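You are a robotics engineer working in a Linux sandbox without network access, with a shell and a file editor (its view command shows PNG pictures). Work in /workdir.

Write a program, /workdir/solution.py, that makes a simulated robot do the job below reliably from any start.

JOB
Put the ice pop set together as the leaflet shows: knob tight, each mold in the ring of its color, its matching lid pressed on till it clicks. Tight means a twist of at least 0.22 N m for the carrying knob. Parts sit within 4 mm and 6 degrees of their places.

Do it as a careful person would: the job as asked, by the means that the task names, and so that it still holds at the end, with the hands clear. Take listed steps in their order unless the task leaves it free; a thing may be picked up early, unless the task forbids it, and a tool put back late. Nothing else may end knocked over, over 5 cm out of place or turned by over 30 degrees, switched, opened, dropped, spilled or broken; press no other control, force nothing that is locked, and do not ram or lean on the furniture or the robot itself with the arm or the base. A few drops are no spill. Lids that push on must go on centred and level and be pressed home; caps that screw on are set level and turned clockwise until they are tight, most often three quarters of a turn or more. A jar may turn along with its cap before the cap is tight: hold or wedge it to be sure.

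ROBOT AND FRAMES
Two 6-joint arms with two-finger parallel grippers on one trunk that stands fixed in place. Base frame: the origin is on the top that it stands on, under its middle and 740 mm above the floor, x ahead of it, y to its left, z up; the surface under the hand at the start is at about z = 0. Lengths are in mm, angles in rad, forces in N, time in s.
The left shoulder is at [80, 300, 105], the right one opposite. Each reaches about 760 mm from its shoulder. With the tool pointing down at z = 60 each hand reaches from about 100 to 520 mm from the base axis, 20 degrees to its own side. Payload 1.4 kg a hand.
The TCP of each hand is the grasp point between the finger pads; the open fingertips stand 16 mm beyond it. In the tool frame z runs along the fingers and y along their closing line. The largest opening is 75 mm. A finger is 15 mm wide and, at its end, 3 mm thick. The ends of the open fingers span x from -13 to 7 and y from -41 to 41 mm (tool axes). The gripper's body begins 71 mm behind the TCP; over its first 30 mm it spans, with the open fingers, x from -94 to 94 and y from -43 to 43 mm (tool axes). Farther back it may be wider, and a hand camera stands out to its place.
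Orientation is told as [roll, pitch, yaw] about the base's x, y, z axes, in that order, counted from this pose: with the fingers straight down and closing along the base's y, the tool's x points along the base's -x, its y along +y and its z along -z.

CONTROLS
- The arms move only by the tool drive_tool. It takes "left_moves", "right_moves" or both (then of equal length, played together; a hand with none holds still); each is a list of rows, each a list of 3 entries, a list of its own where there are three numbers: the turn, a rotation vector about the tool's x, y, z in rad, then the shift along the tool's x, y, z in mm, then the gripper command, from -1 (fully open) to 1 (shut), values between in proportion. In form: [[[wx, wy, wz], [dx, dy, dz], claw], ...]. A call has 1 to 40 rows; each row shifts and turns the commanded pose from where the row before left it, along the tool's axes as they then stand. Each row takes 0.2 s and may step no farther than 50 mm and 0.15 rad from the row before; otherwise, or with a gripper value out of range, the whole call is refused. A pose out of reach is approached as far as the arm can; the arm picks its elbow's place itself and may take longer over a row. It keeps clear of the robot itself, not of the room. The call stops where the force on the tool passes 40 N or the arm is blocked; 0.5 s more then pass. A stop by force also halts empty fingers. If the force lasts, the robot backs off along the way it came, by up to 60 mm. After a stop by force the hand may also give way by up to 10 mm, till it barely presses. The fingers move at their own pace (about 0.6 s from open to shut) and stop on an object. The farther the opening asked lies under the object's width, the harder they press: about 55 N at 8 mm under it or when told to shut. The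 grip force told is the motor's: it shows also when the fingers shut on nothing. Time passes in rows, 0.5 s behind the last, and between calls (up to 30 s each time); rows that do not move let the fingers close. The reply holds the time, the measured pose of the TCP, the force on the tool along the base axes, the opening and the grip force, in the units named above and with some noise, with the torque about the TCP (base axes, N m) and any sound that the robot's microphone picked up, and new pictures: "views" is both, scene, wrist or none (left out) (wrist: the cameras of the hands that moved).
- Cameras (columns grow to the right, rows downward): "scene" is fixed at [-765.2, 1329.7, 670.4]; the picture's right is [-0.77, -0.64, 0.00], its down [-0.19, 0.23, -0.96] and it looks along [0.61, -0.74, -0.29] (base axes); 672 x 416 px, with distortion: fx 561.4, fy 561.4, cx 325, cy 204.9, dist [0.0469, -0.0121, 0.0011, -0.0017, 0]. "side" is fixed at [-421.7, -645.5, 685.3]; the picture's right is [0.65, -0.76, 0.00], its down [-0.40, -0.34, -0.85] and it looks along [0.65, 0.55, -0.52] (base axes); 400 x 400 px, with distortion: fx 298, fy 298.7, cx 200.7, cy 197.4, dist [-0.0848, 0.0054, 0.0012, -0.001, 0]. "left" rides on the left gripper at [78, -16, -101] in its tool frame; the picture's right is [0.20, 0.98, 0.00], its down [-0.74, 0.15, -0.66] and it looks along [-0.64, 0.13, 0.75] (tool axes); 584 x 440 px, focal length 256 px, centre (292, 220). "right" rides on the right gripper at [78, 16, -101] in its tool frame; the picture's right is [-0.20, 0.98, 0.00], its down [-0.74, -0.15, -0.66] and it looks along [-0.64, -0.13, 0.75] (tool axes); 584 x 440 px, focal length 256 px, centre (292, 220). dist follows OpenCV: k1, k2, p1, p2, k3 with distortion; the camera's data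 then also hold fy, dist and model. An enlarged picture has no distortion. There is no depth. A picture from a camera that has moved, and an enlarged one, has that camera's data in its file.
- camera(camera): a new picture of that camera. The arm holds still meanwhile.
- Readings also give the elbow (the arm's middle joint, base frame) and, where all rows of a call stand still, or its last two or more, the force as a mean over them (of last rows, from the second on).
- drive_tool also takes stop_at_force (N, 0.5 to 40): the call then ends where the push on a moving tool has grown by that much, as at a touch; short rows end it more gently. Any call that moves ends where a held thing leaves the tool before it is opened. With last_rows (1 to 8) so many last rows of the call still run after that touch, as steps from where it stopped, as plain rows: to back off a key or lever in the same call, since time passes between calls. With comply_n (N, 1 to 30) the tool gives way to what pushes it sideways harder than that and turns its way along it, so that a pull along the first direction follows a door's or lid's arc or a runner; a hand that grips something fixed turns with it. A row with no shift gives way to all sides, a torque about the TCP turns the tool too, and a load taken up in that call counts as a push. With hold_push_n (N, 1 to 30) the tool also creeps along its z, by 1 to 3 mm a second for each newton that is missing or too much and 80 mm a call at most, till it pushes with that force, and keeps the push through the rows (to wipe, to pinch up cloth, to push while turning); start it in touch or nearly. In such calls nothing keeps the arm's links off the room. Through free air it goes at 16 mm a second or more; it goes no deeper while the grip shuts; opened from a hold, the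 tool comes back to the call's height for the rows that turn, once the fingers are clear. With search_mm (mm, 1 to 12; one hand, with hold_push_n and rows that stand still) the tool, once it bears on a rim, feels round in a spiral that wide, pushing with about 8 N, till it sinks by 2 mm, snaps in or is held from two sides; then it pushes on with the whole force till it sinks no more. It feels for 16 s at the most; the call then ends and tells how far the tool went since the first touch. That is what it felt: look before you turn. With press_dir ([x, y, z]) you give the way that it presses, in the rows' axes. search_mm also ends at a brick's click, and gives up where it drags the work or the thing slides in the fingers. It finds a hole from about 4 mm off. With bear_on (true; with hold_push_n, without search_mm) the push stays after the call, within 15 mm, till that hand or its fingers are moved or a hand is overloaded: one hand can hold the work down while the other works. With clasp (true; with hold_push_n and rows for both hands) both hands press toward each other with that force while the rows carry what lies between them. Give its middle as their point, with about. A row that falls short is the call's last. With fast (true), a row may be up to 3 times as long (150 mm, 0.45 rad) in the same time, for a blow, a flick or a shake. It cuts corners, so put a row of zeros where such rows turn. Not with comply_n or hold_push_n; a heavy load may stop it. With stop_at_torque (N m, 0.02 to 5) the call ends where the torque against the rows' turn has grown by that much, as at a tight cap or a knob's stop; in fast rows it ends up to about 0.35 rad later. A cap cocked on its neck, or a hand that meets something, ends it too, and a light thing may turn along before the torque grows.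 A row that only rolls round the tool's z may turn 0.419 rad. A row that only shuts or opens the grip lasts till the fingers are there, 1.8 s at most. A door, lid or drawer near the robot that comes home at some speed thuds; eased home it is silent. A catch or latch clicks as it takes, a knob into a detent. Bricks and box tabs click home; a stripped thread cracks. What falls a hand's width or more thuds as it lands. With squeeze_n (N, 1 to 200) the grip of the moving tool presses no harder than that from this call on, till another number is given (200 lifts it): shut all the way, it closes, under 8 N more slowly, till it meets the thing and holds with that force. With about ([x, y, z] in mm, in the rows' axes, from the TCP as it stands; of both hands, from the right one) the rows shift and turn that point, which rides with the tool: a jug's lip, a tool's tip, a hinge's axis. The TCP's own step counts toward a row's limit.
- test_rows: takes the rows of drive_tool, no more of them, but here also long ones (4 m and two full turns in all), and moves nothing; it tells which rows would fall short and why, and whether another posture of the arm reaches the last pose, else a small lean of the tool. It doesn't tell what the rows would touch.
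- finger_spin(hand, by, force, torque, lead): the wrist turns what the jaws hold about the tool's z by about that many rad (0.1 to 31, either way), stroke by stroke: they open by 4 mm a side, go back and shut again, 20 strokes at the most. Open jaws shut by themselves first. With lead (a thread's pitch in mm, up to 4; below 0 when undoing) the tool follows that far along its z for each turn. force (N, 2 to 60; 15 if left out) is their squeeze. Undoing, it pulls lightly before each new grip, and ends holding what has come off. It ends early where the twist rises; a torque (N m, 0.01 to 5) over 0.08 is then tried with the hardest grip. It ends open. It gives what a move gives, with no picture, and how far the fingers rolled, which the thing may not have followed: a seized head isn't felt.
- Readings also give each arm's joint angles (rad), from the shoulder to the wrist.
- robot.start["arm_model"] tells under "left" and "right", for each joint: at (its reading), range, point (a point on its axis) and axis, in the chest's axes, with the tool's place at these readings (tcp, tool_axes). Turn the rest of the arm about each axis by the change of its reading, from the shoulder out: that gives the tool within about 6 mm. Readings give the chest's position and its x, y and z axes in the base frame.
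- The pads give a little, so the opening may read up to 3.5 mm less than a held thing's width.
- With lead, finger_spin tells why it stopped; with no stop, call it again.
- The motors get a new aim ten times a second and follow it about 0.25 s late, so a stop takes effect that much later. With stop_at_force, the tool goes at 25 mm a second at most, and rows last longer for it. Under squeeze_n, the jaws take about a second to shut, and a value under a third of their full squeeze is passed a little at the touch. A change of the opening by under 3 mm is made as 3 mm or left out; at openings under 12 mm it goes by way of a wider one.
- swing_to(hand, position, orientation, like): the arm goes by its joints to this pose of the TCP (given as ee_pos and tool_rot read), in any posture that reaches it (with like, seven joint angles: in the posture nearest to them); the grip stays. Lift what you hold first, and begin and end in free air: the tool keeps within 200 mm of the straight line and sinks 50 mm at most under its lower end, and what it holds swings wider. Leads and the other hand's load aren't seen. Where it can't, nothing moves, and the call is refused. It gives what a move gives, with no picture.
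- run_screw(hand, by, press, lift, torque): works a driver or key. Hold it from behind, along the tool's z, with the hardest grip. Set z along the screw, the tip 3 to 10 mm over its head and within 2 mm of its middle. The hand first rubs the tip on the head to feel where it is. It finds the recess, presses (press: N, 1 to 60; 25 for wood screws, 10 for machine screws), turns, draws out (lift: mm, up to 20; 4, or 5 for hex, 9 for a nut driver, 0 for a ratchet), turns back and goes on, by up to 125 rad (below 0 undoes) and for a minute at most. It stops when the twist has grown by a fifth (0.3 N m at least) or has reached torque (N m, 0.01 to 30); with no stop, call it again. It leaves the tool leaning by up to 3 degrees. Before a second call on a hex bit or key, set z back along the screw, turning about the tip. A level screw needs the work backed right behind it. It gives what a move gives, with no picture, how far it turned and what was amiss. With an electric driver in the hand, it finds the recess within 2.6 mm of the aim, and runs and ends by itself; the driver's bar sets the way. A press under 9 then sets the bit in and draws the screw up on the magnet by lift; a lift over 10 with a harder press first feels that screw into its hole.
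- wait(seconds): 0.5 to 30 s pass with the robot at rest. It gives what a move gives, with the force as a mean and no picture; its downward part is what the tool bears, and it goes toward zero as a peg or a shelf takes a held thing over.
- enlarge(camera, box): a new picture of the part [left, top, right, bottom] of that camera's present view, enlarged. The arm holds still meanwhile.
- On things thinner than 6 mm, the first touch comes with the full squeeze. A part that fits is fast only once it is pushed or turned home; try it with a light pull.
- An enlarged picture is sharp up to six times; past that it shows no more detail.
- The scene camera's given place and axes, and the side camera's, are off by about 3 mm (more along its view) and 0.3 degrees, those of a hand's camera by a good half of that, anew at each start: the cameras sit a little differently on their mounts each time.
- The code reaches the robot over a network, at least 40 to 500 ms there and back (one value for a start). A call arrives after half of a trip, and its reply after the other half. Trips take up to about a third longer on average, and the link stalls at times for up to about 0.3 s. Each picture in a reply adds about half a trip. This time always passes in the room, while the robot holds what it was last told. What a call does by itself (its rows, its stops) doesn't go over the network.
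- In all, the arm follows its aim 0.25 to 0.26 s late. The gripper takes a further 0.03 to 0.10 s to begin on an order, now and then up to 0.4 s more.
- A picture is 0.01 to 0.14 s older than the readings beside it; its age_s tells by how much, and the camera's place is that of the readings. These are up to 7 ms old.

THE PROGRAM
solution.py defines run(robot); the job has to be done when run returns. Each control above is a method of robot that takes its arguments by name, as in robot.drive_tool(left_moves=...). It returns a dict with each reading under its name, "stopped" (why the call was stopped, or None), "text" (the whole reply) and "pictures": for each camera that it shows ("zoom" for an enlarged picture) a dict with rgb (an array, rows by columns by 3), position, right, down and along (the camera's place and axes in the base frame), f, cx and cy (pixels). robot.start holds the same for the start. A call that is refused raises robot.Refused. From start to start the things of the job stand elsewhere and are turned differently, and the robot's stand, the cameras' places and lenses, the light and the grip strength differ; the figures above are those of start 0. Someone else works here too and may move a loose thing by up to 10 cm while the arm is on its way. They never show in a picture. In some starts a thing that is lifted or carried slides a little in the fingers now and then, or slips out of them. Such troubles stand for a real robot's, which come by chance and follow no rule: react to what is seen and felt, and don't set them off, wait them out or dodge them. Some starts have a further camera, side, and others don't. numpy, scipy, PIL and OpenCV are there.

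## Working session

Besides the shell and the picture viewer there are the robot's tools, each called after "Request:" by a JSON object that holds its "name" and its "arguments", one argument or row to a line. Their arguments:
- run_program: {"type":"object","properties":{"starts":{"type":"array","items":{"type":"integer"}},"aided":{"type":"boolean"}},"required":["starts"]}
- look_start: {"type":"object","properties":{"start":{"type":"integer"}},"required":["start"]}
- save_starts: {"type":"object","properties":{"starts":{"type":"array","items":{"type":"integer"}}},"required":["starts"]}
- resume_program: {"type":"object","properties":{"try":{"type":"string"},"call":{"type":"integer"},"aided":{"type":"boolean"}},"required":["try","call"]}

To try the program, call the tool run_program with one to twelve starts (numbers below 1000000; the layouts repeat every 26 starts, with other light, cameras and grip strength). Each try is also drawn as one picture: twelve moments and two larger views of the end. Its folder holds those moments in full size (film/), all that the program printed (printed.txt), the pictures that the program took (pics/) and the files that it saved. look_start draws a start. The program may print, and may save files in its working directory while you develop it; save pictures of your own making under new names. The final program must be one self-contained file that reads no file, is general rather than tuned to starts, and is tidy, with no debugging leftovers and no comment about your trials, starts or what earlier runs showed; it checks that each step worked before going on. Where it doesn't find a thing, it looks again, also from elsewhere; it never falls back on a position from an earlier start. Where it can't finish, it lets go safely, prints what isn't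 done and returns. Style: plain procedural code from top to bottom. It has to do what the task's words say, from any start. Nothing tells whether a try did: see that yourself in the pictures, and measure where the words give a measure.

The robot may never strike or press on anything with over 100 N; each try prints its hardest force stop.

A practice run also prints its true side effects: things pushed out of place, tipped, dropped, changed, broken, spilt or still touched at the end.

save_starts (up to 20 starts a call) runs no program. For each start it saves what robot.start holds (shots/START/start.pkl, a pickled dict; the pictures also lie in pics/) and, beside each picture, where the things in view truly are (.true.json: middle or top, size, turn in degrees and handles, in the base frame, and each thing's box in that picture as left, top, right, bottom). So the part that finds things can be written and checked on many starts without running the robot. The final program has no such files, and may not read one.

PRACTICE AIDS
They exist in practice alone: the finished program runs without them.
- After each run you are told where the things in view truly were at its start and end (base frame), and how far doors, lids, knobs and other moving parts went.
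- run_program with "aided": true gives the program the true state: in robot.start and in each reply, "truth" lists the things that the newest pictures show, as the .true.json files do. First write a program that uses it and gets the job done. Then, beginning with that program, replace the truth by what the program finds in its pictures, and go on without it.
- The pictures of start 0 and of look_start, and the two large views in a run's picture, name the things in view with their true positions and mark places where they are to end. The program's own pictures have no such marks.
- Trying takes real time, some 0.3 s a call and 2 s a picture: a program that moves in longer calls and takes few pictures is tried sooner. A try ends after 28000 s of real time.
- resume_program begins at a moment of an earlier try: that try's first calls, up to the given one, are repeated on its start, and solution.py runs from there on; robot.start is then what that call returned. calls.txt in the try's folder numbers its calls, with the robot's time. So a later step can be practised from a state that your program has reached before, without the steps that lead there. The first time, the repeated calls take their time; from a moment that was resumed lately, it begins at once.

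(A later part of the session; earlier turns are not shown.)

```bash
cd /workdir && cat src/p3_motion.py src/p4_vision.py
```

```text
# ---------------------------------------------------------------- motion

WIDE = 75.0
FRICTION = np.array([5.0, 9, 11, 9, 7, 8]) * 1e-3  # how far each joint trails its command
PARKED = np.array([0, -0.55, 1.6, 1.48, 0, 0])


class Trouble(Exception):
    """A step didn't work."""


def read_pose(reply, hand):
    rotation = Rotation.from_euler('xyz', reply[f'{hand}_tool_rot'])
    return pose_of(rotation, reply[f'{hand}_ee_pos']) @ DOWN


def picture_pose(picture):
    axes = np.column_stack([picture['right'], picture['down'], picture['along']])
    return pose_of(Rotation.from_matrix(axes), picture['position'])


def carry_along(hand):
    name = arms[hand]['holds']
    if name:
        things[name]['pose'] = true_tool(hand) @ things[name]['held']


def note(reply):
    for hand, arm in arms.items():
        arm['q'] = solve(inverse(arm['foot']) @ read_pose(reply, hand))
        carry_along(hand)
        arm['opening'] = reply[f'{hand}_opening']
        arm['twist'] = reply[f'{hand}_wrist_torque'][2]
    return reply


def read_tool(hand, q):
    """The tool's pose as the robot reckons it from joint angles."""
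    return arms[hand]['foot'] @ chain(q)[..., 6, :, :]


def between(a, b, count):
    """Steps from a to b that start and end softly."""
    share = (1 - np.cos(np.linspace(0, np.pi, count + 1)[1:])) / 2
    return a + share[:, None] * (b - a)


def rows_through(hand, commands):
    """Rows that take the commanded pose through these joint angles."""
    arm, rows = arms[hand], []
    T = read_tool(hand, arm['command'])
    for goal in read_tool(hand, commands):
        whole = gap(T, goal)
        count = int(max(np.linalg.norm(whole[:3]) / 48, np.linalg.norm(whole[3:]) / 0.145)) + 1
        for _ in range(count):
            step = whole.reshape(2, 3) @ T[:3, :3] / count
            rows.append([step[1].round(6).tolist(), step[0].round(4).tolist(), arm['claw']])
            T = nudge(T, whole / count)
    return rows


def command(hand, commands, **options):
    """Send the motors through these joint angles. Returns the last reply."""
    rows = rows_through(hand, np.array(commands))
    for first in range(0, len(rows), 40):
        moves = {f'{hand}_moves': rows[first:first + 40]}
        reply = note(world['robot'].drive_tool(**moves, **options))
        if reply['stopped']:
            arms[hand].update(command=arms[hand]['q'], adrift=True)
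            return reply
    arms[hand]['command'] = commands[-1]
    return reply


def with_lead(hand, path):
    """Commands that make the joints follow a path in spite of their friction."""
    arm = arms[hand]
    lead, last, commands = arm['command'] - arm['q'], arm['q'], []
    for q in path:
        moved = np.abs(q - last) > 1e-3
        lead = np.where(moved, np.where(q > last, *arm['lead']), lead)
        last = np.where(moved, q, last)
        commands.append(np.clip(q + lead, LOWER, UPPER))
    return commands


def follow(hand, path):
    """Move along joint angles through free air, and learn the joints' friction from it."""
    arm = arms[hand]
    before = arm['q'] if len(path) < 4 else path[-4]
    reply = command(hand, with_lead(hand, path))
    if reply['stopped']:
        raise Trouble(f'the {hand} arm was stopped: {reply["stopped"]}')
    trail = np.clip(arm['command'] - arm['q'], -0.035, 0.035)
    for lead, way in zip(arm['lead'], (1, -1)):
        ran = (path[-1] - before) * way > 2e-3
        lead[ran] += 0.5 * (trail - lead)[ran]


def steps_for(hand, a, b, pace=1.0):
    """How many rows a move between two postures takes."""
    d = gap(read_tool(hand, a), read_tool(hand, b))
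    need = max(np.linalg.norm(d[:3]) / 36, np.linalg.norm(d[3:]) / 0.1, np.abs(b - a).max() / 0.1)
    return int(need / pace) + 2


def path_through(hand, postures, pace=1.0):
    """Rows' worth of joint angles from the present posture through the given ones."""
    corners = [arms[hand]['q'], *postures]
    return np.vstack([between(a, b, steps_for(hand, a, b, pace)) for a, b in zip(corners, corners[1:])])


def line_to(hand, T, speed):
    """Joint angles, row by row, that take the tool straight to a true pose at about this speed."""
    here = true_tool(hand)
    whole = gap(here, T)
    count = int(max(np.linalg.norm(whole[:3]), 150 * np.linalg.norm(whole[3:])) / (0.2 * speed)) + 2
    path = joints_for(hand, np.array([nudge(here, step) for step in between(0, whole, count)]))
    if slack(path).min() < -0.01:
        raise Trouble(f'a pose is out of reach of the {hand} arm')
    return path


def slide(hand, T, speed=60):
    follow(hand, line_to(hand, T, speed))


def settle(hand, T, within=1.0, tries=4, point=(0, 0, 0)):
    """Correct the tool's pose till a point that it carries is this near to where it should be."""
    for tried in range(tries + 1):
        here = true_tool(hand)
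        miss = (apply(T, [point]) - apply(here, [point]))[0] * (1, 1, 0.5)
        if tried == tries or (np.linalg.norm(miss) < within and np.linalg.norm(gap(here, T)[3:]) < 0.02):
            return np.linalg.norm(miss)
        slide(hand, T, 15)


def set_grip(hand, opening, **options):
    """Open or shut the fingers while the arm holds still."""
    arms[hand]['claw'] = float(np.clip(1 - 2 * opening / WIDE, -1, 1))
    return command(hand, [arms[hand]['command']], **options)


def resync(hand):
    """After a stop the command is only roughly known; a swing to the present pose sets it anew."""
    arm = arms[hand]
    q = np.clip(arm['q'], LOWER + 0.03, UPPER - 0.03)
    T = read_tool(hand, q)
    angles = Rotation.from_matrix((T @ DOWN)[:3, :3]).as_euler('xyz')
    try:
        note(world['robot'].swing_to(hand=hand, position=T[:3, 3].tolist(), orientation=angles.tolist()))
        arm.update(command=q, adrift=False)
    except world['robot'].Refused:
        pass


def wake_up(robot):
    """Set up what is known at the start."""
    start = robot.start
    world.update(robot=robot, errors=np.tile(ERROR_MEAN, (2, 1)),
                 bounds=np.array([(0, -400), (520, 400)], float))
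    for hand in HANDS:
        axis = np.array(start['arm_model'][hand]['point'][0]) * (1, 1, 0)
        base = shift(axis + np.round(start['chest position']))
        q = solve(inverse(base) @ read_pose(start, hand))
        mount = inverse(read_pose(start, hand)) @ picture_pose(start['pictures'][hand])
        arms[hand] = dict(foot=base, mount=mount, q_seen=q, command=q, adrift=True, claw=-1.0,
                          lead=np.array([FRICTION, -FRICTION]), holds=None, stays=PARKED)
    note(start)
    list_things()


# ---------------------------------------------------------------- pictures

# For the six colors and wood: hue and its tolerance (degrees), and the least saturation.
HUES = np.array([(0, 16, 0.3), (25, 11, 0.55), (48, 14, 0.5), (124, 40, 0.25), (216, 30, 0.3),
                 (278, 35, 0.25), (33, 16, 0.25)], np.float32)


def view_from(hand, q, opening, picture):
    """A picture with its camera's true place in a posture, and a mask of what the robot leaves free."""
    view = dict(hand=hand, q=q, image=picture['rgb'], f=picture['f'],
                centre=np.array([picture['cx'], picture['cy']]) - 0.5)
    view['pose'] = camera_pose(hand, q)
    fingers = [finger_corners(side, opening) for side in (1, -1)]
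    solids = [corners(PALM)] + [finger[k:k + 8] for finger in fingers for k in (0, 4, 8, 12)]
    tool = true_tool(hand, q)
    hidden = silhouette(view, [apply(tool, solid) for solid in solids], 0.016 * view['f'])
    balls = robot_balls(hand)
    for uv, depth, size in zip(*project(view, balls[:, :3]), balls[:, 3]):
        if depth > 2 * size:
            cv2.circle(hidden, uv.astype(int).tolist(), int(0.8 * size * view['f'] / depth), 1, -1)
    view['free'] = hidden == 0
    return view


def view_of(hand, picture):
    arm = arms[hand]
    arm['q'] = solve(inverse(arm['foot']) @ picture_pose(picture) @ inverse(arm['mount']))
    forget_remainder(hand, arm['q'])
    carry_along(hand)
    return view_from(hand, arm['q'], arm['opening'], dict(picture, rgb=picture['rgb'].astype(np.float32)))


def photograph(hand, points=None):
    """A view from the hand's camera, enlarged round the points if there are any."""
    robot, arm = world['robot'], arms[hand]
    if points is None:
        return view_of(hand, robot.camera(camera=hand)['pictures'][hand])
    lens = robot.start['pictures'][hand]
    size = np.array(lens['rgb'].shape[1::-1], float)
    whole = dict(pose=camera_pose(hand, arm['q']), f=lens['f'], centre=size / 2)
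    uv = np.clip(project(whole, points)[0], 0, size)
    half = size / 2 * np.clip(((np.ptp(uv, axis=0) + 36) / size).max(), 0.25, 1)
    middle = np.clip((uv.min(0) + uv.max(0)) / 2, half, size - half)
    reply = robot.enlarge(camera=hand, box=np.r_[middle - half, middle + half].tolist())
    return view_of(hand, reply['pictures']['zoom'])


def project(view, points):
    """Pixels and depths of points."""
    local = apply(inverse(view['pose']), points)
    return local[..., :2] / np.maximum(local[..., 2:], 5) * view['f'] + view['centre'], local[..., 2]


def silhouette(view, solids, margin):
    """Mask of convex solids, each given by points, widened by some pixels."""
    mask = np.zeros(view['image'].shape[:2], np.uint8)
    for points in solids:
        uv, depth = project(view, points)
        if depth.min() > 5:
            hull = cv2.convexHull(np.round(uv).astype(np.int32))
            cv2.fillConvexPoly(mask, hull, 1)
            cv2.polylines(mask, [hull], True, 1, int(2 * margin) + 1)
    return mask


def in_sight(view, uv, depth):
    height, width = view['free'].shape
    inside = (depth > 20) & (uv > 4).all(-1) & (uv < (width - 5, height - 5)).all(-1)
    column, row = np.where(inside, uv.T, 0).astype(int)
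    return inside & view['free'][row, column]


def likeness(pixels, paint):
    """How much pixels look like a paint: 0 to 1 for hues, a log of brightness for white and black."""
    hue, saturation, _ = np.moveaxis(cv2.cvtColor(pixels, cv2.COLOR_RGB2HSV), -1, 0)
    wanted, tolerance, least = np.moveaxis(HUES[np.minimum(paint, WOOD)], -1, 0)
    off = np.abs((hue - wanted + 180) % 360 - 180)
    colored = np.clip(1.5 - off / tolerance, 0, 1) * np.clip((saturation - least) / 0.2, 0, 1)
    bright = 1.5 * np.log(pixels.mean(-1) + 8)
    return np.where(paint == WHITE, bright, np.where(paint == BLACK, -bright, colored))


# ---------------------------------------------------------------- fitting outlines

def cast(view, uv, name, pose):
    """Depth and paint of a thing along the rays through these pixels."""
    thing, local = things[name], inverse(pose) @ view['pose']
    origin = local[:3, 3]
    rays = np.c_[(uv - view['centre']) / view['f'], np.ones(len(uv))] @ local[:3, :3].T + 1e-9
    if thing['kind'] in BOXES:
        ends = (BOXES[thing['kind']] - origin)[:, None] / rays
        enter, leave = ends.min(0).max(-1), ends.max(0).min(-1)
        return np.where((enter < leave) & (enter > 0), enter, np.inf), np.full(len(uv), thing['paint'])
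    dx, dy, dz = rays.T[..., None]
    x, y, r0, z0, r1, z1, paint = thing['faces'].T
    ox, oy, flat = origin[0] - x, origin[1] - y, z0 == z1
    slope = (r1 - r0) / np.where(flat, 1, z1 - z0)
    r = r0 + slope * (origin[2] - z0)
    a, b = dx * dx + dy * dy - (slope * dz) ** 2, ox * dx + oy * dy - slope * dz * r
    square = b * b - a * (ox * ox + oy * oy - r * r)
    root = np.sqrt(np.abs(square))
    depth = (z0 - origin[2]) / dz
    off = np.hypot(ox + depth * dx, oy + depth * dy)
    depth = np.where(flat & ((off - r0) * (off - r1) <= 0) & (depth > 0), depth, np.inf)
    for hit in ((root - b) / a, (-root - b) / a):
        z = origin[2] + hit * dz
        valid = ~flat & (square > 0) & ((z - z0) * (z - z1) <= 0) & (hit > 0)
        depth = np.where(valid, np.minimum(depth, hit), depth)
    return depth.min(1), paint[depth.argmin(1)]


def edge_points(thing, eye, step):
    """Points, tangents and paints along every edge that may be part of a thing's outline."""
    pieces = []
    if thing['kind'] in BOXES:
        ends = corners(BOXES[thing['kind']])
        for i, j in zip(*np.nonzero(np.triu((ends[:, None] != ends).sum(-1) == 1))):
            points = np.linspace(ends[i], ends[j], int(np.linalg.norm(ends[j] - ends[i]) / step) + 2)
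            pieces.append((points[1:-1], ends[j] - ends[i], thing['paint']))
    faces = thing['faces'][thing['faces'][:, 6] != PLAIN]
    for x, y, r, z, paint in np.unique(np.r_[faces[:, [0, 1, 2, 3, 6]], faces[:, [0, 1, 4, 5, 6]]], axis=0):
        if r > 0:
            points = circle(r, z, max(8, int(2 * np.pi * r / step)), (x, y))
            pieces.append((points, np.cross(UP, points - (x, y, z)), paint))
    for x, y, r0, z0, r1, z1, paint in faces[np.abs(faces[:, 5] - faces[:, 3]) > step]:
        cosine = (r0 + (r1 - r0) / (z1 - z0) * (eye[2] - z0)) / np.hypot(eye[0] - x, eye[1] - y)
        for side in (1, -1) if abs(cosine) < 1 else ():
            a = np.arctan2(eye[1] - y, eye[0] - x) + side * np.arccos(cosine)
            low, high = (np.array([x + r * np.cos(a), y + r * np.sin(a), z]) for r, z in ((r0, z0), (r1, z1)))
            points = np.linspace(low, high, int(abs(z1 - z0) / step) + 2)
            pieces.append((points[1:-1], high - low, paint))
    return (np.vstack([points for points, _, _ in pieces]),
            np.vstack([np.broadcast_to(along, points.shape) for points, along, _ in pieces]),
            np.concatenate([np.full(len(points), int(paint)) for points, _, paint in pieces]))


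def outline(view, name, pose, others):
    """Visible points of a thing's outline, their outward normals and paints, and their share of it."""
    eye = (inverse(pose) @ view['pose'])[:3, 3]
    step = max(3 * np.linalg.norm(eye) / view['f'], np.ptp(hull_points(name, pose), axis=0).max() / 45)
    points, tangents, paints = edge_points(things[name], eye, step)
    points = apply(pose, points)
    uv, depth = project(view, points)
    along = project(view, points + 1e-3 * unit(tangents) @ pose[:3, :3].T)[0] - uv
    normals = unit(1e3 * along[:, ::-1] * (1, -1))
    aside = 0.12 * view['f'] / np.maximum(depth, 5)[:, None] * normals
    sides = [cast(view, uv + way * aside, name, pose) for way in (-1, 1)]
    on = [(paint == paints) & (np.abs(hit - depth) < 4) for hit, paint in sides]
    off = [np.isinf(hit) | ((paint != paints) & (hit > depth - 2)) for hit, paint in sides]
    normals[on[1] & off[0]] *= -1
    keep = np.flatnonzero((on[0] & off[1]) | (on[1] & off[0]))
    whole = max(len(keep), 1)
    keep = keep[in_sight(view, uv[keep], depth[keep])]
    for other in others:
        hit, paint = cast(view, uv[keep] + 2 * normals[keep], other, things[other]['pose'])
        keep = keep[np.isinf(hit) | ((hit > depth[keep] - 1) & (paint != paints[keep]))]
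    return points[keep], normals[keep], paints[keep], len(keep) / whole


def seek_edges(view, uv, normals, paints, reach):
    """How far along each normal the paint ends (pixels), and whether it does."""
    along = np.arange(-reach - 3, reach + 3.01, 0.5)
    where = (uv[:, None] + along[:, None] * normals[:, None]).astype(np.float32)
    pixels = cv2.remap(view['image'], where, None, cv2.INTER_LINEAR, borderMode=cv2.BORDER_REPLICATE)
    like = likeness(pixels, paints[:, None])
    drop = (like[:, :-12] + like[:, 2:-10] + like[:, 4:-8] - like[:, 8:-4] - like[:, 10:-2] - like[:, 12:]) / 3
    row = np.arange(len(uv))
    best = (drop * np.exp(-0.5 * (along[6:-6] / (reach + 1)) ** 2)).argmax(1)
    found = drop[row, best] > 0.3
    near = pixels[row[:, None], best[:, None] + np.arange(13)]
    profile = (near * unit(near[:, 2] - near[:, 10])[:, None]).sum(-1)
    slope = np.maximum(profile[:, :-2] - profile[:, 2:], 0)
    peak = slope[:, 2:-2].argmax(1)
    mass = slope[row[:, None], peak[:, None] + np.arange(5)]
    mass = np.maximum(mass - 0.3 * mass[:, 2:3], 0) + 1e-6
    return along[best + peak + 3] + 0.5 * mass @ np.arange(-2, 3) / mass.sum(1), found


def overlapping(view, name, pose):
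    """The known things that may hide part of this one."""
    def bounds(points):
        uv, depth = project(view, points)
        return uv.min(0) - 15, uv.max(0) + 15, depth.max()
    low, high, _ = bounds(hull_points(name, pose))
    boxes = {other: bounds(hull_points(other)) for other in known(name)}
    return [other for other, (a, b, depth) in boxes.items() if depth > 20 and (a < high).all() and (b > low).all()]


def fit_outline(view, name, start, spread):
    """Fit a thing's outline to the picture, from a pose with this covariance.

    Gives the pose, how well it fits, and what the picture says about it (weight, pull).
    """
    others, pose = overlapping(view, name, start), start
    prior = np.zeros((7, 7))
    prior[:6, :6] = inverse(spread + FIT_FLOOR)
    scale = view['f'] / np.linalg.norm(start[:3, 3] - view['pose'][:3, 3])
    prior[6, 6] = (0.25 + 0.1 * scale) ** -2  # all edges may seem a little too far out or in
    first = float(np.clip(2 * scale * np.sqrt(np.trace(spread[:3, :3])), 5, 7 + view['f'] / 45))
    for reach in np.round([first, 0.7 * first, 0.45 * first + 1, 3, 2, 2]):
        points, normals, paints, shown = outline(view, name, pose, others)
        if len(points) < 15:
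            return dict(pose=pose, good=0.0, shown=0.0, count=0, odd=0.0)
        uv, depth = project(view, points)
        miss, found = seek_edges(view, uv, normals, paints, reach)
        slant = -((uv - view['centre']) * normals).sum(1)
        push = np.c_[normals * view['f'], slant] / depth[:, None] @ view['pose'][:3, :3].T
        J = np.c_[push, np.cross(points - pose[:3, 3], push), np.ones(len(push))]
        come, step = np.r_[gap(start, pose), 0], np.zeros(7)
        for width in np.maximum(reach * np.array([0.7, 0.4, 0.25, 0.2]), 0.6):
            w = found / (1 + ((miss - J @ step) / width) ** 2) ** 2 * min(1, 60 / len(J)) / width ** 2
            weight, pull = J.T @ (J * w[:, None]), J.T @ (w * miss)
            step = np.linalg.solve(weight + prior, pull - prior @ come)
        pose = nudge(pose, step[:6])
    fits = found & (np.abs(miss - J @ step) < 0.7 + 0.15 * scale)
    pull = pull + weight @ come
    bias = weight[:6, 6] / (weight[6, 6] + prior[6, 6])
    moved = gap(start, pose)
    good = fits.mean() / np.where(paints < WHITE, 1, 0.75).mean()  # shadows swallow black and white edges
    return dict(pose=pose, good=good, shown=shown, count=fits.sum(), odd=moved @ prior[:6, :6] @ moved,
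                weight=weight[:6, :6] - np.outer(bias, weight[6, :6]), pull=pull[:6] - bias * pull[6])


# ---------------------------------------------------------------- finding things

CELL = 5.0
ON_TABLE = np.array([12, 12, 0.5, 0.008, 0.008, 0.25])
LEANING = np.array([12, 12, 1.5, 0.08, 0.08, 0.25])


def paint_map(view, paint):
    """Likeness to a paint all over the picture; white and black count by contrast."""
    if paint not in view.setdefault('maps', {}):
        like, free = likeness(view['image'], np.array(paint)), view['free'].astype(np.float32)
        if paint in (WHITE, BLACK):
            like = like - cv2.blur(like * free, (121, 121)) / (cv2.blur(free, (121, 121)) + 1e-3)
            like = np.clip(like, -1, 1) * (cv2.cvtColor(view['image'], cv2.COLOR_RGB2HSV)[..., 1] < 0.5)
        view['maps'][paint] = cv2.GaussianBlur((like * free).astype(np.float32), (0, 0), 1.2)
    return view['maps'][paint]


def search(view, name, low, high):
    """Resting poses between two corners of the table that look like the thing, the best first."""
    thing, layers = things[name], {}
    probes = probes_of(thing['kind'], thing['paint'])
    pad = int(max(np.linalg.norm(points, axis=1).max() for points, _, _ in probes) / CELL) + 2
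    size = ((np.array(high) - low) / CELL).astype(int) + 1
    twins = [hull_points(other) for other in known(name) if things[other]['paint'] == thing['paint'] < WOOD]
    unexplained = silhouette(view, twins, 2) == 0
    cells = np.array(grid(*(low[k] + CELL * np.arange(-pad, size[k] + pad) for k in (0, 1)))).T

    def layer(paint, level):
        if (paint, level) not in layers:
            uv = project(view, np.c_[cells, np.full(len(cells), 6.0 * level)])[0].astype(np.float32)
            layers[paint, level] = cv2.remap(paint_map(view, paint) * unexplained,
                                             uv.reshape(*(size + 2 * pad), 2), None, cv2.INTER_LINEAR)
        return layers[paint, level]

    found = []
    for height, tilt, yaws in RESTS[thing['kind']]:
        scores = np.zeros((len(yaws), *size), np.float32)
        for score, yaw in zip(scores, yaws):
            for points, paint, weight in probes:
                steps = apply(rest_pose(height, tilt, yaw), points) / (CELL, CELL, 6) + (pad, pad, 0)
                for i, j, level in np.round(steps).astype(int).tolist():
                    score += np.float32(weight / len(points)) * layer(paint, level)[i:i + size[0], j:j + size[1]]
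        for rank in range(3):
            k, i, j = np.unravel_index(scores.argmax(), scores.shape)
            pose = shift(low[0] + CELL * i, low[1] + CELL * j, 0) @ rest_pose(height, tilt, yaws[k])
            found.append((scores[k, i, j], pose))
            scores[:, max(i - 5, 0):i + 6, max(j - 5, 0):j + 7] = 0
    found.sort(key=lambda pair: -pair[0])
    return [pose for score, pose in found[:5] if score > max(0.35, 0.7 * found[0][0])]


def rest_spread(name, pose):
    """How little a resting thing's pose is known before its outline is fitted."""
    leans = things[name]['kind'] == 'leaflet' or (things[name]['kind'] == 'lid' and pose[2, 2] > 0.9)
    return LEANING if leans else ON_TABLE


def convincing(fit, least=0.7, shown=0.55):
    return fit['good'] >= least and fit['shown'] >= shown and fit['count'] >= 20 and fit['odd'] < 40


def spread_in(view, name, pose, own=None):
    """Covariance of a thing's pose relative to the camera; own is its spread if it is new."""
    H = sensitivity(view, pose[:3, 3], name if own is None else None)
    return H @ world['spread'] @ H.T + (0 if own is None else np.diag(own ** 2))


def discover(view, name, low=(-40, -850), high=(740, 850)):
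    """Look for a thing anywhere in a part of the table. True if it is found."""
    best = None
    for pose in search(view, name, low, high):
        fit = fit_outline(view, name, pose, spread_in(view, name, pose, rest_spread(name, pose)))
        if convincing(fit) and (best is None or fit['good'] > best[1]['good']):
            best = pose, fit
    if best:
        assume(name, best[0], rest_spread(name, best[0]))
        learn(view, name, best[1])
    return best is not None


def confirm(view, name, least=0.65, shown=0.3):
    """Refine a known thing's pose. True if it is there, False if not, None if it can't be told."""
    pose = things[name]['pose']
    fit = fit_outline(view, name, pose, spread_in(view, name, pose))
    if convincing(fit, least, shown):
        learn(view, name, fit)
        return True
    return False if fit['shown'] > 0.6 and (fit['good'] < 0.5 or fit['odd'] >= 40) else None
```

```bash
cd /workdir && cat src/p5_planning.py
```

```text
# ---------------------------------------------------------------- room to move

AMPLE = 25.0  # more clearance than this makes no difference


def gripper_balls(hand, opening):
    """Balls (x, y, z, r) that fill the gripper, in tool axes."""
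    balls = []
    for z in (14.5, 9, 2, -6, -15, -25, -36, -48, -60):
        x0, x1, thick = (np.interp(-z, -FINGER[:, 0], FINGER[:, k]) for k in (1, 2, 3))
        count = int((x1 - x0 - thick) / max(7, 0.7 * thick)) + 2
        balls += [(x, side * (opening + thick) / 2, z, thick / 2) for side in (1, -1)
                  for x in np.linspace(x0 + thick / 2, x1 - thick / 2, count)]
    balls += [(x, y, -81, 19) for x in (-80, -57, -34, -11) for y in (-28, 0, 28)]
    balls += [(-44, 0, z, 33) for z in (-110, -140, -170)]
    camera = apply(arms[hand]['mount'], [(0, 0, -14)])[0]
    stalk = np.linspace(camera, (-15, 0, camera[2]), 6)[1:]
    return np.vstack([balls, np.r_[camera, 22], np.c_[stalk, np.full(5, 9)]])


def part_balls(kind):
    """Balls that fill a part, in its own axes."""
    balls = []
    for r, z0, z1 in DRUMS[kind]:
        size = min(r, (z1 - z0) / 2)
        for z in np.linspace(z0 + size, z1 - size, int((z1 - z0 - size) / max(size, 8)) + 1):
            for ring in np.arange(r - size, -1, -22):
                balls += [(*point, size) for point in circle(ring, z, int(ring / 2.2) + 1)]
    return np.array(balls)


def link_balls(frames):
    """Middles and radii of balls that fill the forearm and the wrist."""
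    elbow, wrist = frames[..., 2, None, :3, 3], frames[..., 3, None, :3, 3]
    forearm = elbow + np.linspace(0, 1, 6)[:, None] * (wrist - elbow)
    return np.concatenate([forearm, apply(frames[..., 4, :, :], [(50, 0, 0)])], -2), np.full(7, 42.0)


def robot_balls(hand):
    """Balls that fill what the arm must keep off of the robot: the pole, the feet and the other arm."""
    other = HANDS[1 - HANDS.index(hand)]
    frames = true_frames(other, arms[other]['stays'])
    links, sizes = link_balls(frames)
    gripper = gripper_balls(other, 40)
    gripper = gripper[(gripper[:, 3] > 6) | (gripper[:, 2] > 14)]
    pole = [(0, 0, 10, 52), (0, 0, 55, 42)] + [(-0.38 * z, 0, 70 + z, 26) for z in range(20, 500, 25)]
    feet = [(*arm['foot'][:2, 3], z, 48) for arm in arms.values() for z in (15, 60, 105)]
    upper = np.linspace(frames[1, :3, 3], frames[2, :3, 3], 6)
    return np.vstack([pole, feet, np.c_[links, sizes], np.c_[upper, np.full(6, 42)],
                      np.c_[apply(frames[6], gripper[:, :3]), gripper[:, 3]]])


def distance_to(kind, points):
    """Distance from a thing to points given in its own axes; negative inside."""
    if kind in BOXES:
        beyond = np.maximum(BOXES[kind][0] - points, points - BOXES[kind][1])
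        return np.linalg.norm(np.maximum(beyond, 0), axis=-1) + np.minimum(beyond.max(-1), 0)
    radial, z, distances = np.hypot(points[..., 0], points[..., 1]), points[..., 2], []
    for r, z0, z1 in DRUMS[kind]:
        out, over = radial - r, np.maximum(z0 - z, z - z1)
        distances.append(np.hypot(np.maximum(out, 0), np.maximum(over, 0)) + np.minimum(np.maximum(out, over), 0))
    return np.min(distances, axis=0)


def room_round(points, sizes, names):
    """Distance from each ball to the nearest of the named things, up to AMPLE."""
    room = np.full(points.shape[:-1], AMPLE)
    sizes = np.broadcast_to(sizes, room.shape)
    for name in names:
        span = hull_points(name)
        middle, half = (span.max(0) + span.min(0)) / 2, np.ptp(span, axis=0) / 2 + AMPLE
        near = np.abs(points[..., 1] - middle[1]) < half[1] + sizes
        near[near] = (np.abs(points[near] - middle) < half + sizes[near, None]).all(-1)
        local = apply(inverse(things[name]['pose']), points[near])
        room[near] = np.minimum(room[near], distance_to(things[name]['kind'], local) - sizes[near])
    return room


def clearance(hand, q, opening, ignore=(), load=None):
    """For each posture, the least distance to things, robot and walls, and the height over the table.

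    A load is the name of a part and its pose in the tool's axes.
    """
    frames = true_frames(hand, q)
    balls = gripper_balls(hand, opening)
    if load:
        part = part_balls(things[load[0]]['kind'])
        balls = np.vstack([balls, np.c_[apply(load[1], part[:, :3]), part[:, 3]]])
    links, sizes = link_balls(frames)
    points = np.concatenate([apply(frames[:, 6], balls[:, :3]), links], 1)
    sizes = np.r_[balls[:, 3], sizes]
    room = room_round(points, sizes, known(*ignore))
    low, high = world['bounds']
    inside = np.minimum(np.minimum(points[..., 1] - low[1], high[1] - points[..., 1]), high[0] - points[..., 0])
    room = np.minimum(room, inside - sizes).min(1)

    coarse = (sizes > 8) | (np.arange(len(sizes)) % 4 == 0)
    some, fixed = points[:, coarse], robot_balls(hand)
    square = (some ** 2).sum(-1)[..., None] + (fixed[:, :3] ** 2).sum(-1) - 2 * some @ fixed[:, :3].T
    apart = (np.sqrt(np.abs(square)) - fixed[:, 3]).min(-1) - sizes[coarse]
    room = np.minimum(room, apart.min(1) - 6)
    for k in (1, 2):  # the hand against its own upper arm and the first part of its forearm
        start = frames[:, k, None, :3, 3]
        link = (frames[:, k + 1, None, :3, 3] - start) * (1.0 if k == 1 else 0.6)
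        offset = points[:, :len(balls)] - start
        share = np.clip((offset * link).sum(-1) / (link ** 2).sum(-1), 0, 1)
        apart = np.linalg.norm(offset - share[..., None] * link, axis=-1) - balls[:, 3] - 42
        room = np.minimum(room, apart.min(1))
    return room, (points[..., 2] - sizes).min(1)


# ---------------------------------------------------------------- ways through the air

CRUISE = 115.0  # over any loose thing, seen or not


def posture(yaw, lean, pitch, roll=0.0):
    """Joint angles with the hand held high, pitched outward by the given angle."""
    return np.array([yaw, lean, np.pi - 1.48 - pitch - lean, 1.48, 0.0, roll])


def load_of(hand):
    name = arms[hand]['holds']
    return (name, things[name]['held']) if name else None


def find_way(hand, goal, opening):
    """Postures that lead clear of everything from the present one to the goal."""
    start, load = arms[hand]['q'], load_of(hand)
    ends = np.array([start, goal])

    def measure(q):
        return clearance(hand, q, opening, load[:1] if load else (), load)

    end_room, end_height = measure(ends)
    end_points = true_tool(hand, ends)[:, :3, 3]

    def length(a, b):
        return np.sqrt((((a - b) * (400, 400, 350, 220, 200, 130)) ** 2).sum(-1))

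    def free(a, b, margin, cruise):
        q = np.linspace(a, b, int(length(a, b) / 14) + 3)
        room, height = measure(q)
        away = true_tool(hand, q)[:, None, :3, 3] - end_points
        need = np.minimum((end_room + 0.2 * np.linalg.norm(away, axis=-1)).min(1) - 3, margin)
        floor = np.minimum((end_height + np.linalg.norm(away[..., :2], axis=-1)).min(1) - 8, cruise)
        return (room >= need).all() and (height >= floor).all()

    def raised(q, count):
        """The posture itself, then others above and nearer than it."""
        up = random.uniform(0.1, 0.6, (count, 1))
        step = up * ((-1, 0, 0) + random.uniform((0, -0.7, -0.7), (0.5, 1.0, 0.7), (count, 3)))
        more = np.c_[q[0] + random.normal(0, 0.06, count), q[1:4] + step, q[4:] * random.uniform(0, 1.5, (count, 1)).clip(0, 1)]
        return np.vstack([q, np.clip(more, LOWER + 0.05, UPPER - 0.05), posture(q[0], -0.2, 0.5), posture(q[0], -0.5, 0.5)])

    random = np.random.default_rng(0)
    for margin, cruise, count in ((18, CRUISE, 0), (18, CRUISE, 14), (10, CRUISE, 25), (5, 40, 40)):
        if count == 0:
            if free(start, goal, margin, cruise):
                return [goal]
            continue
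        outs = [q for q in raised(start, count) if free(start, q, margin, cruise)]
        ins = [q for q in raised(goal, count) if free(q, goal, margin, cruise)]
        ways = [[a, b] for a in outs for b in ins]
        ways.sort(key=lambda way: length(start, way[0]) + length(*way) + length(way[1], goal))
        for a, b in ways[:15] + ways[15::max(1, len(ways) // 25)]:
            if free(a, b, margin, cruise):
                return [q for q in (a, b) if length(q, start) > 1 and length(q, goal) > 1] + [goal]
    raise Trouble(f'the {hand} arm finds no clear way')


# ---------------------------------------------------------------- grips and routes

# For each kind: the width that is gripped, the height of the grip on its axis,
# the height that the fingertips must keep above, and the squeeze (N).
GRIPS = {'carrier': (38, 0, 7.5, 30), 'knob': (27.4, 47, 0, 30), 'mold': (39, 78, 0, 14), 'lid': (15.5, 79, 63.5, 30)}
PAD = np.array([-3.0, 0.0, 6.5])  # the point between the pads that a part's axis passes through
PLAY = 20.0  # how much wider than a part the fingers open
HOVER = 66.0
SIDES = turn('z', np.radians(np.arange(0, 360, 15)))
NEVER = 1e3


def grips_of(kind):
    """Tool poses in a part's axes that close across it, leaning more or less, and how awkward each is."""
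    width, height, floor, _ = GRIPS[kind]
    lean = np.radians(np.arange(-120, 121, 7.5))
    height = np.maximum(height, floor + 9.5 * np.cos(lean) + np.maximum(10 * np.sin(lean), -5 * np.sin(lean)))
    grips = shift(0, 0, height) @ turn('y', -lean) @ DOWN @ shift(-PAD)
    balls = gripper_balls('left', width + 6)
    clear = (distance_to(kind, apply(grips, balls[:, :3])) - balls[:, 3]).min(1) > 1.5
    return grips[clear], 0.3 * np.abs(lean[clear] - 0.3)


def station_costs(hand, name, places, grips, high=HOVER, spare=0.06, room=2.5):
    """How awkward it is to take or leave a part at each place with each grip, from straight above."""
    kind = things[name]['kind']
    tools = (places[:, None] @ grips).reshape(-1, 4, 4)
    index = np.flatnonzero((tools[:, 2, 2] < -0.2) & (np.abs(tools[:, 2, 1]) < 0.55))
    cost = 2 * tools[index, 2, 1] ** 2
    spares, rooms = np.ones(len(index)), np.full(len(index), AMPLE)
    for lift, check in ((high, False), (0, True), (0.2 * high, True), (0.5 * high, True), (high, True)):
        raised = shift(0, 0, lift) @ tools[index]
        q = joints_for(hand, raised)
        spares = np.minimum(spares, slack(q))
        keep = spares > spare
        if check and keep.any():
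            opening = WIDE if lift == high else GRIPS[kind][0] + PLAY
            around, height = clearance(hand, q[keep], opening, [name])
            balls = gripper_balls(hand, opening)
            local = apply(inverse(places)[index[keep] // len(grips)] @ raised[keep], balls[:, :3])
            own = (distance_to(kind, local) - balls[:, 3]).min(1)
            rooms[keep] = np.min([rooms[keep], around, 3 * height, 10 * own], axis=0)
            keep &= rooms > room
        if lift == 0:
            cost = cost + 0.15 * (q[:, 4] ** 2 + 0.5 * q[:, 5] ** 2) + 0.4 * np.maximum(q[:, 1] - 0.5, 0)
        index, cost, spares, rooms = index[keep], cost[keep], spares[keep], rooms[keep]
    costs = np.full(len(tools), NEVER)
    costs[index] = cost + 2 * (1 - rooms / AMPLE) ** 3 + 6 * np.maximum(0.18 - spares, 0)
    return costs.reshape(len(places), len(grips))


def goal_of(name):
    """Where a part belongs on the stand."""
    thing, stand = things[name], things['stand']['pose']
    if thing['kind'] == 'mold':
        return stand @ ring_place(thing['paint']) @ shift(0, 0, PLATE_TOP)
    if thing['kind'] == 'lid':
        return things[name.replace('lid', 'mold')]['pose'] @ shift(0, 0, MOLD_HEIGHT - LID_SHOULDER)
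    return stand @ shift(0, 0, CARRIER_SEAT + (18 if name == 'knob' else 0))


def spare_places(name):
    """Resting poses on free spots of the table where a part can be set down and taken anew."""
    kind = things[name]['kind']
    size = 90 if kind == 'carrier' else 22 if kind == 'mold' else 45
    low, high = world['bounds']
    spots = np.column_stack(grid(np.arange(100 + size, 520, 20), np.arange(low[1] + 130, high[1] - 130, 20), [12]))
    room = np.min([distance_to(things[other]['kind'], apply(inverse(things[other]['pose']), spots))
                   for other in known(name)] + [np.linalg.norm(spots[:, None] - robot_balls('left')[:28, :3], axis=-1).min(1) - 55], 0)
    worth = np.where(room > size + 10, np.minimum(room - size, 70) - 0.1 * np.abs(spots[:, 1]), -np.inf)
    rests = [rest_pose(0, 0, 0)] if kind != 'lid' else []
    if kind in ('lid', 'knob'):
        height, tilt, _ = RESTS[kind][0]
        rests += [turn('z', yaw) @ shift(-GRIPS[kind][1] * 0.6, 0, 0) @ rest_pose(height, tilt, 0)
                  for yaw in np.radians(np.arange(0, 360, 30))]
    places = []
    while worth.max() > -np.inf and len(places) < 10 * len(rests):
        spot = spots[worth.argmax()]
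        places += [shift(spot[0], spot[1], 0) @ rest for rest in rests]
        worth[np.linalg.norm(spots - spot, axis=1) < 75] = -np.inf
    return np.array(places).reshape(-1, 4, 4)


def plan_route(name):
    """The best first leg of a part's way to its place: the hand, its grip and where to leave the part.

    The last is None if the part can go straight to the stand.
    """
    kind = things[name]['kind']
    leans, awkward = grips_of(kind)
    grips = (SIDES @ leans[:, None]).reshape(-1, 4, 4)

    def costs_at(places):
        costs = [station_costs(hand, name, places, grips) for hand in HANDS]
        return np.stack(costs, 1).reshape(len(places), 2, len(leans), len(SIDES))

    take, leave = costs_at(np.array([things[name]['pose'], goal_of(name)]))
    if kind == 'carrier':  # it fits only every sixth of a turn
        leave = np.stack([leave[..., k % 4::4].min(-1) for k in range(len(SIDES))], -1)
    else:
        leave = leave.min(-1, keepdims=True)
    leave = leave + (awkward + np.where(leans[:, 2, 2] > -0.55, NEVER, 0))[:, None]
    total, via = take + leave, None
    if total.min() > 2.0:
        places = spare_places(name)
        rest = costs_at(places).min(-1)
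        onward = (rest + leave.min(-1)).min((1, 2), initial=NEVER)
        farther = (rest + (rest + onward[:, None, None]).min(0, initial=NEVER)).min((1, 2), initial=NEVER)
        drop = rest + np.minimum(onward, farther + 2)[:, None, None] + 1.5
        detour = take + drop.min(0, initial=NEVER)[..., None]
        if detour.min() < total.min():
            total, via = detour, places[drop.argmin(0)]
    if total.min() >= NEVER:
        raise Trouble(f'no hand can take the {name} to its place')
    k, lean, side = np.unravel_index(total.argmin(), total.shape)
    return HANDS[k], SIDES[side] @ leans[lean], None if via is None else via[k, lean], total.min()
```

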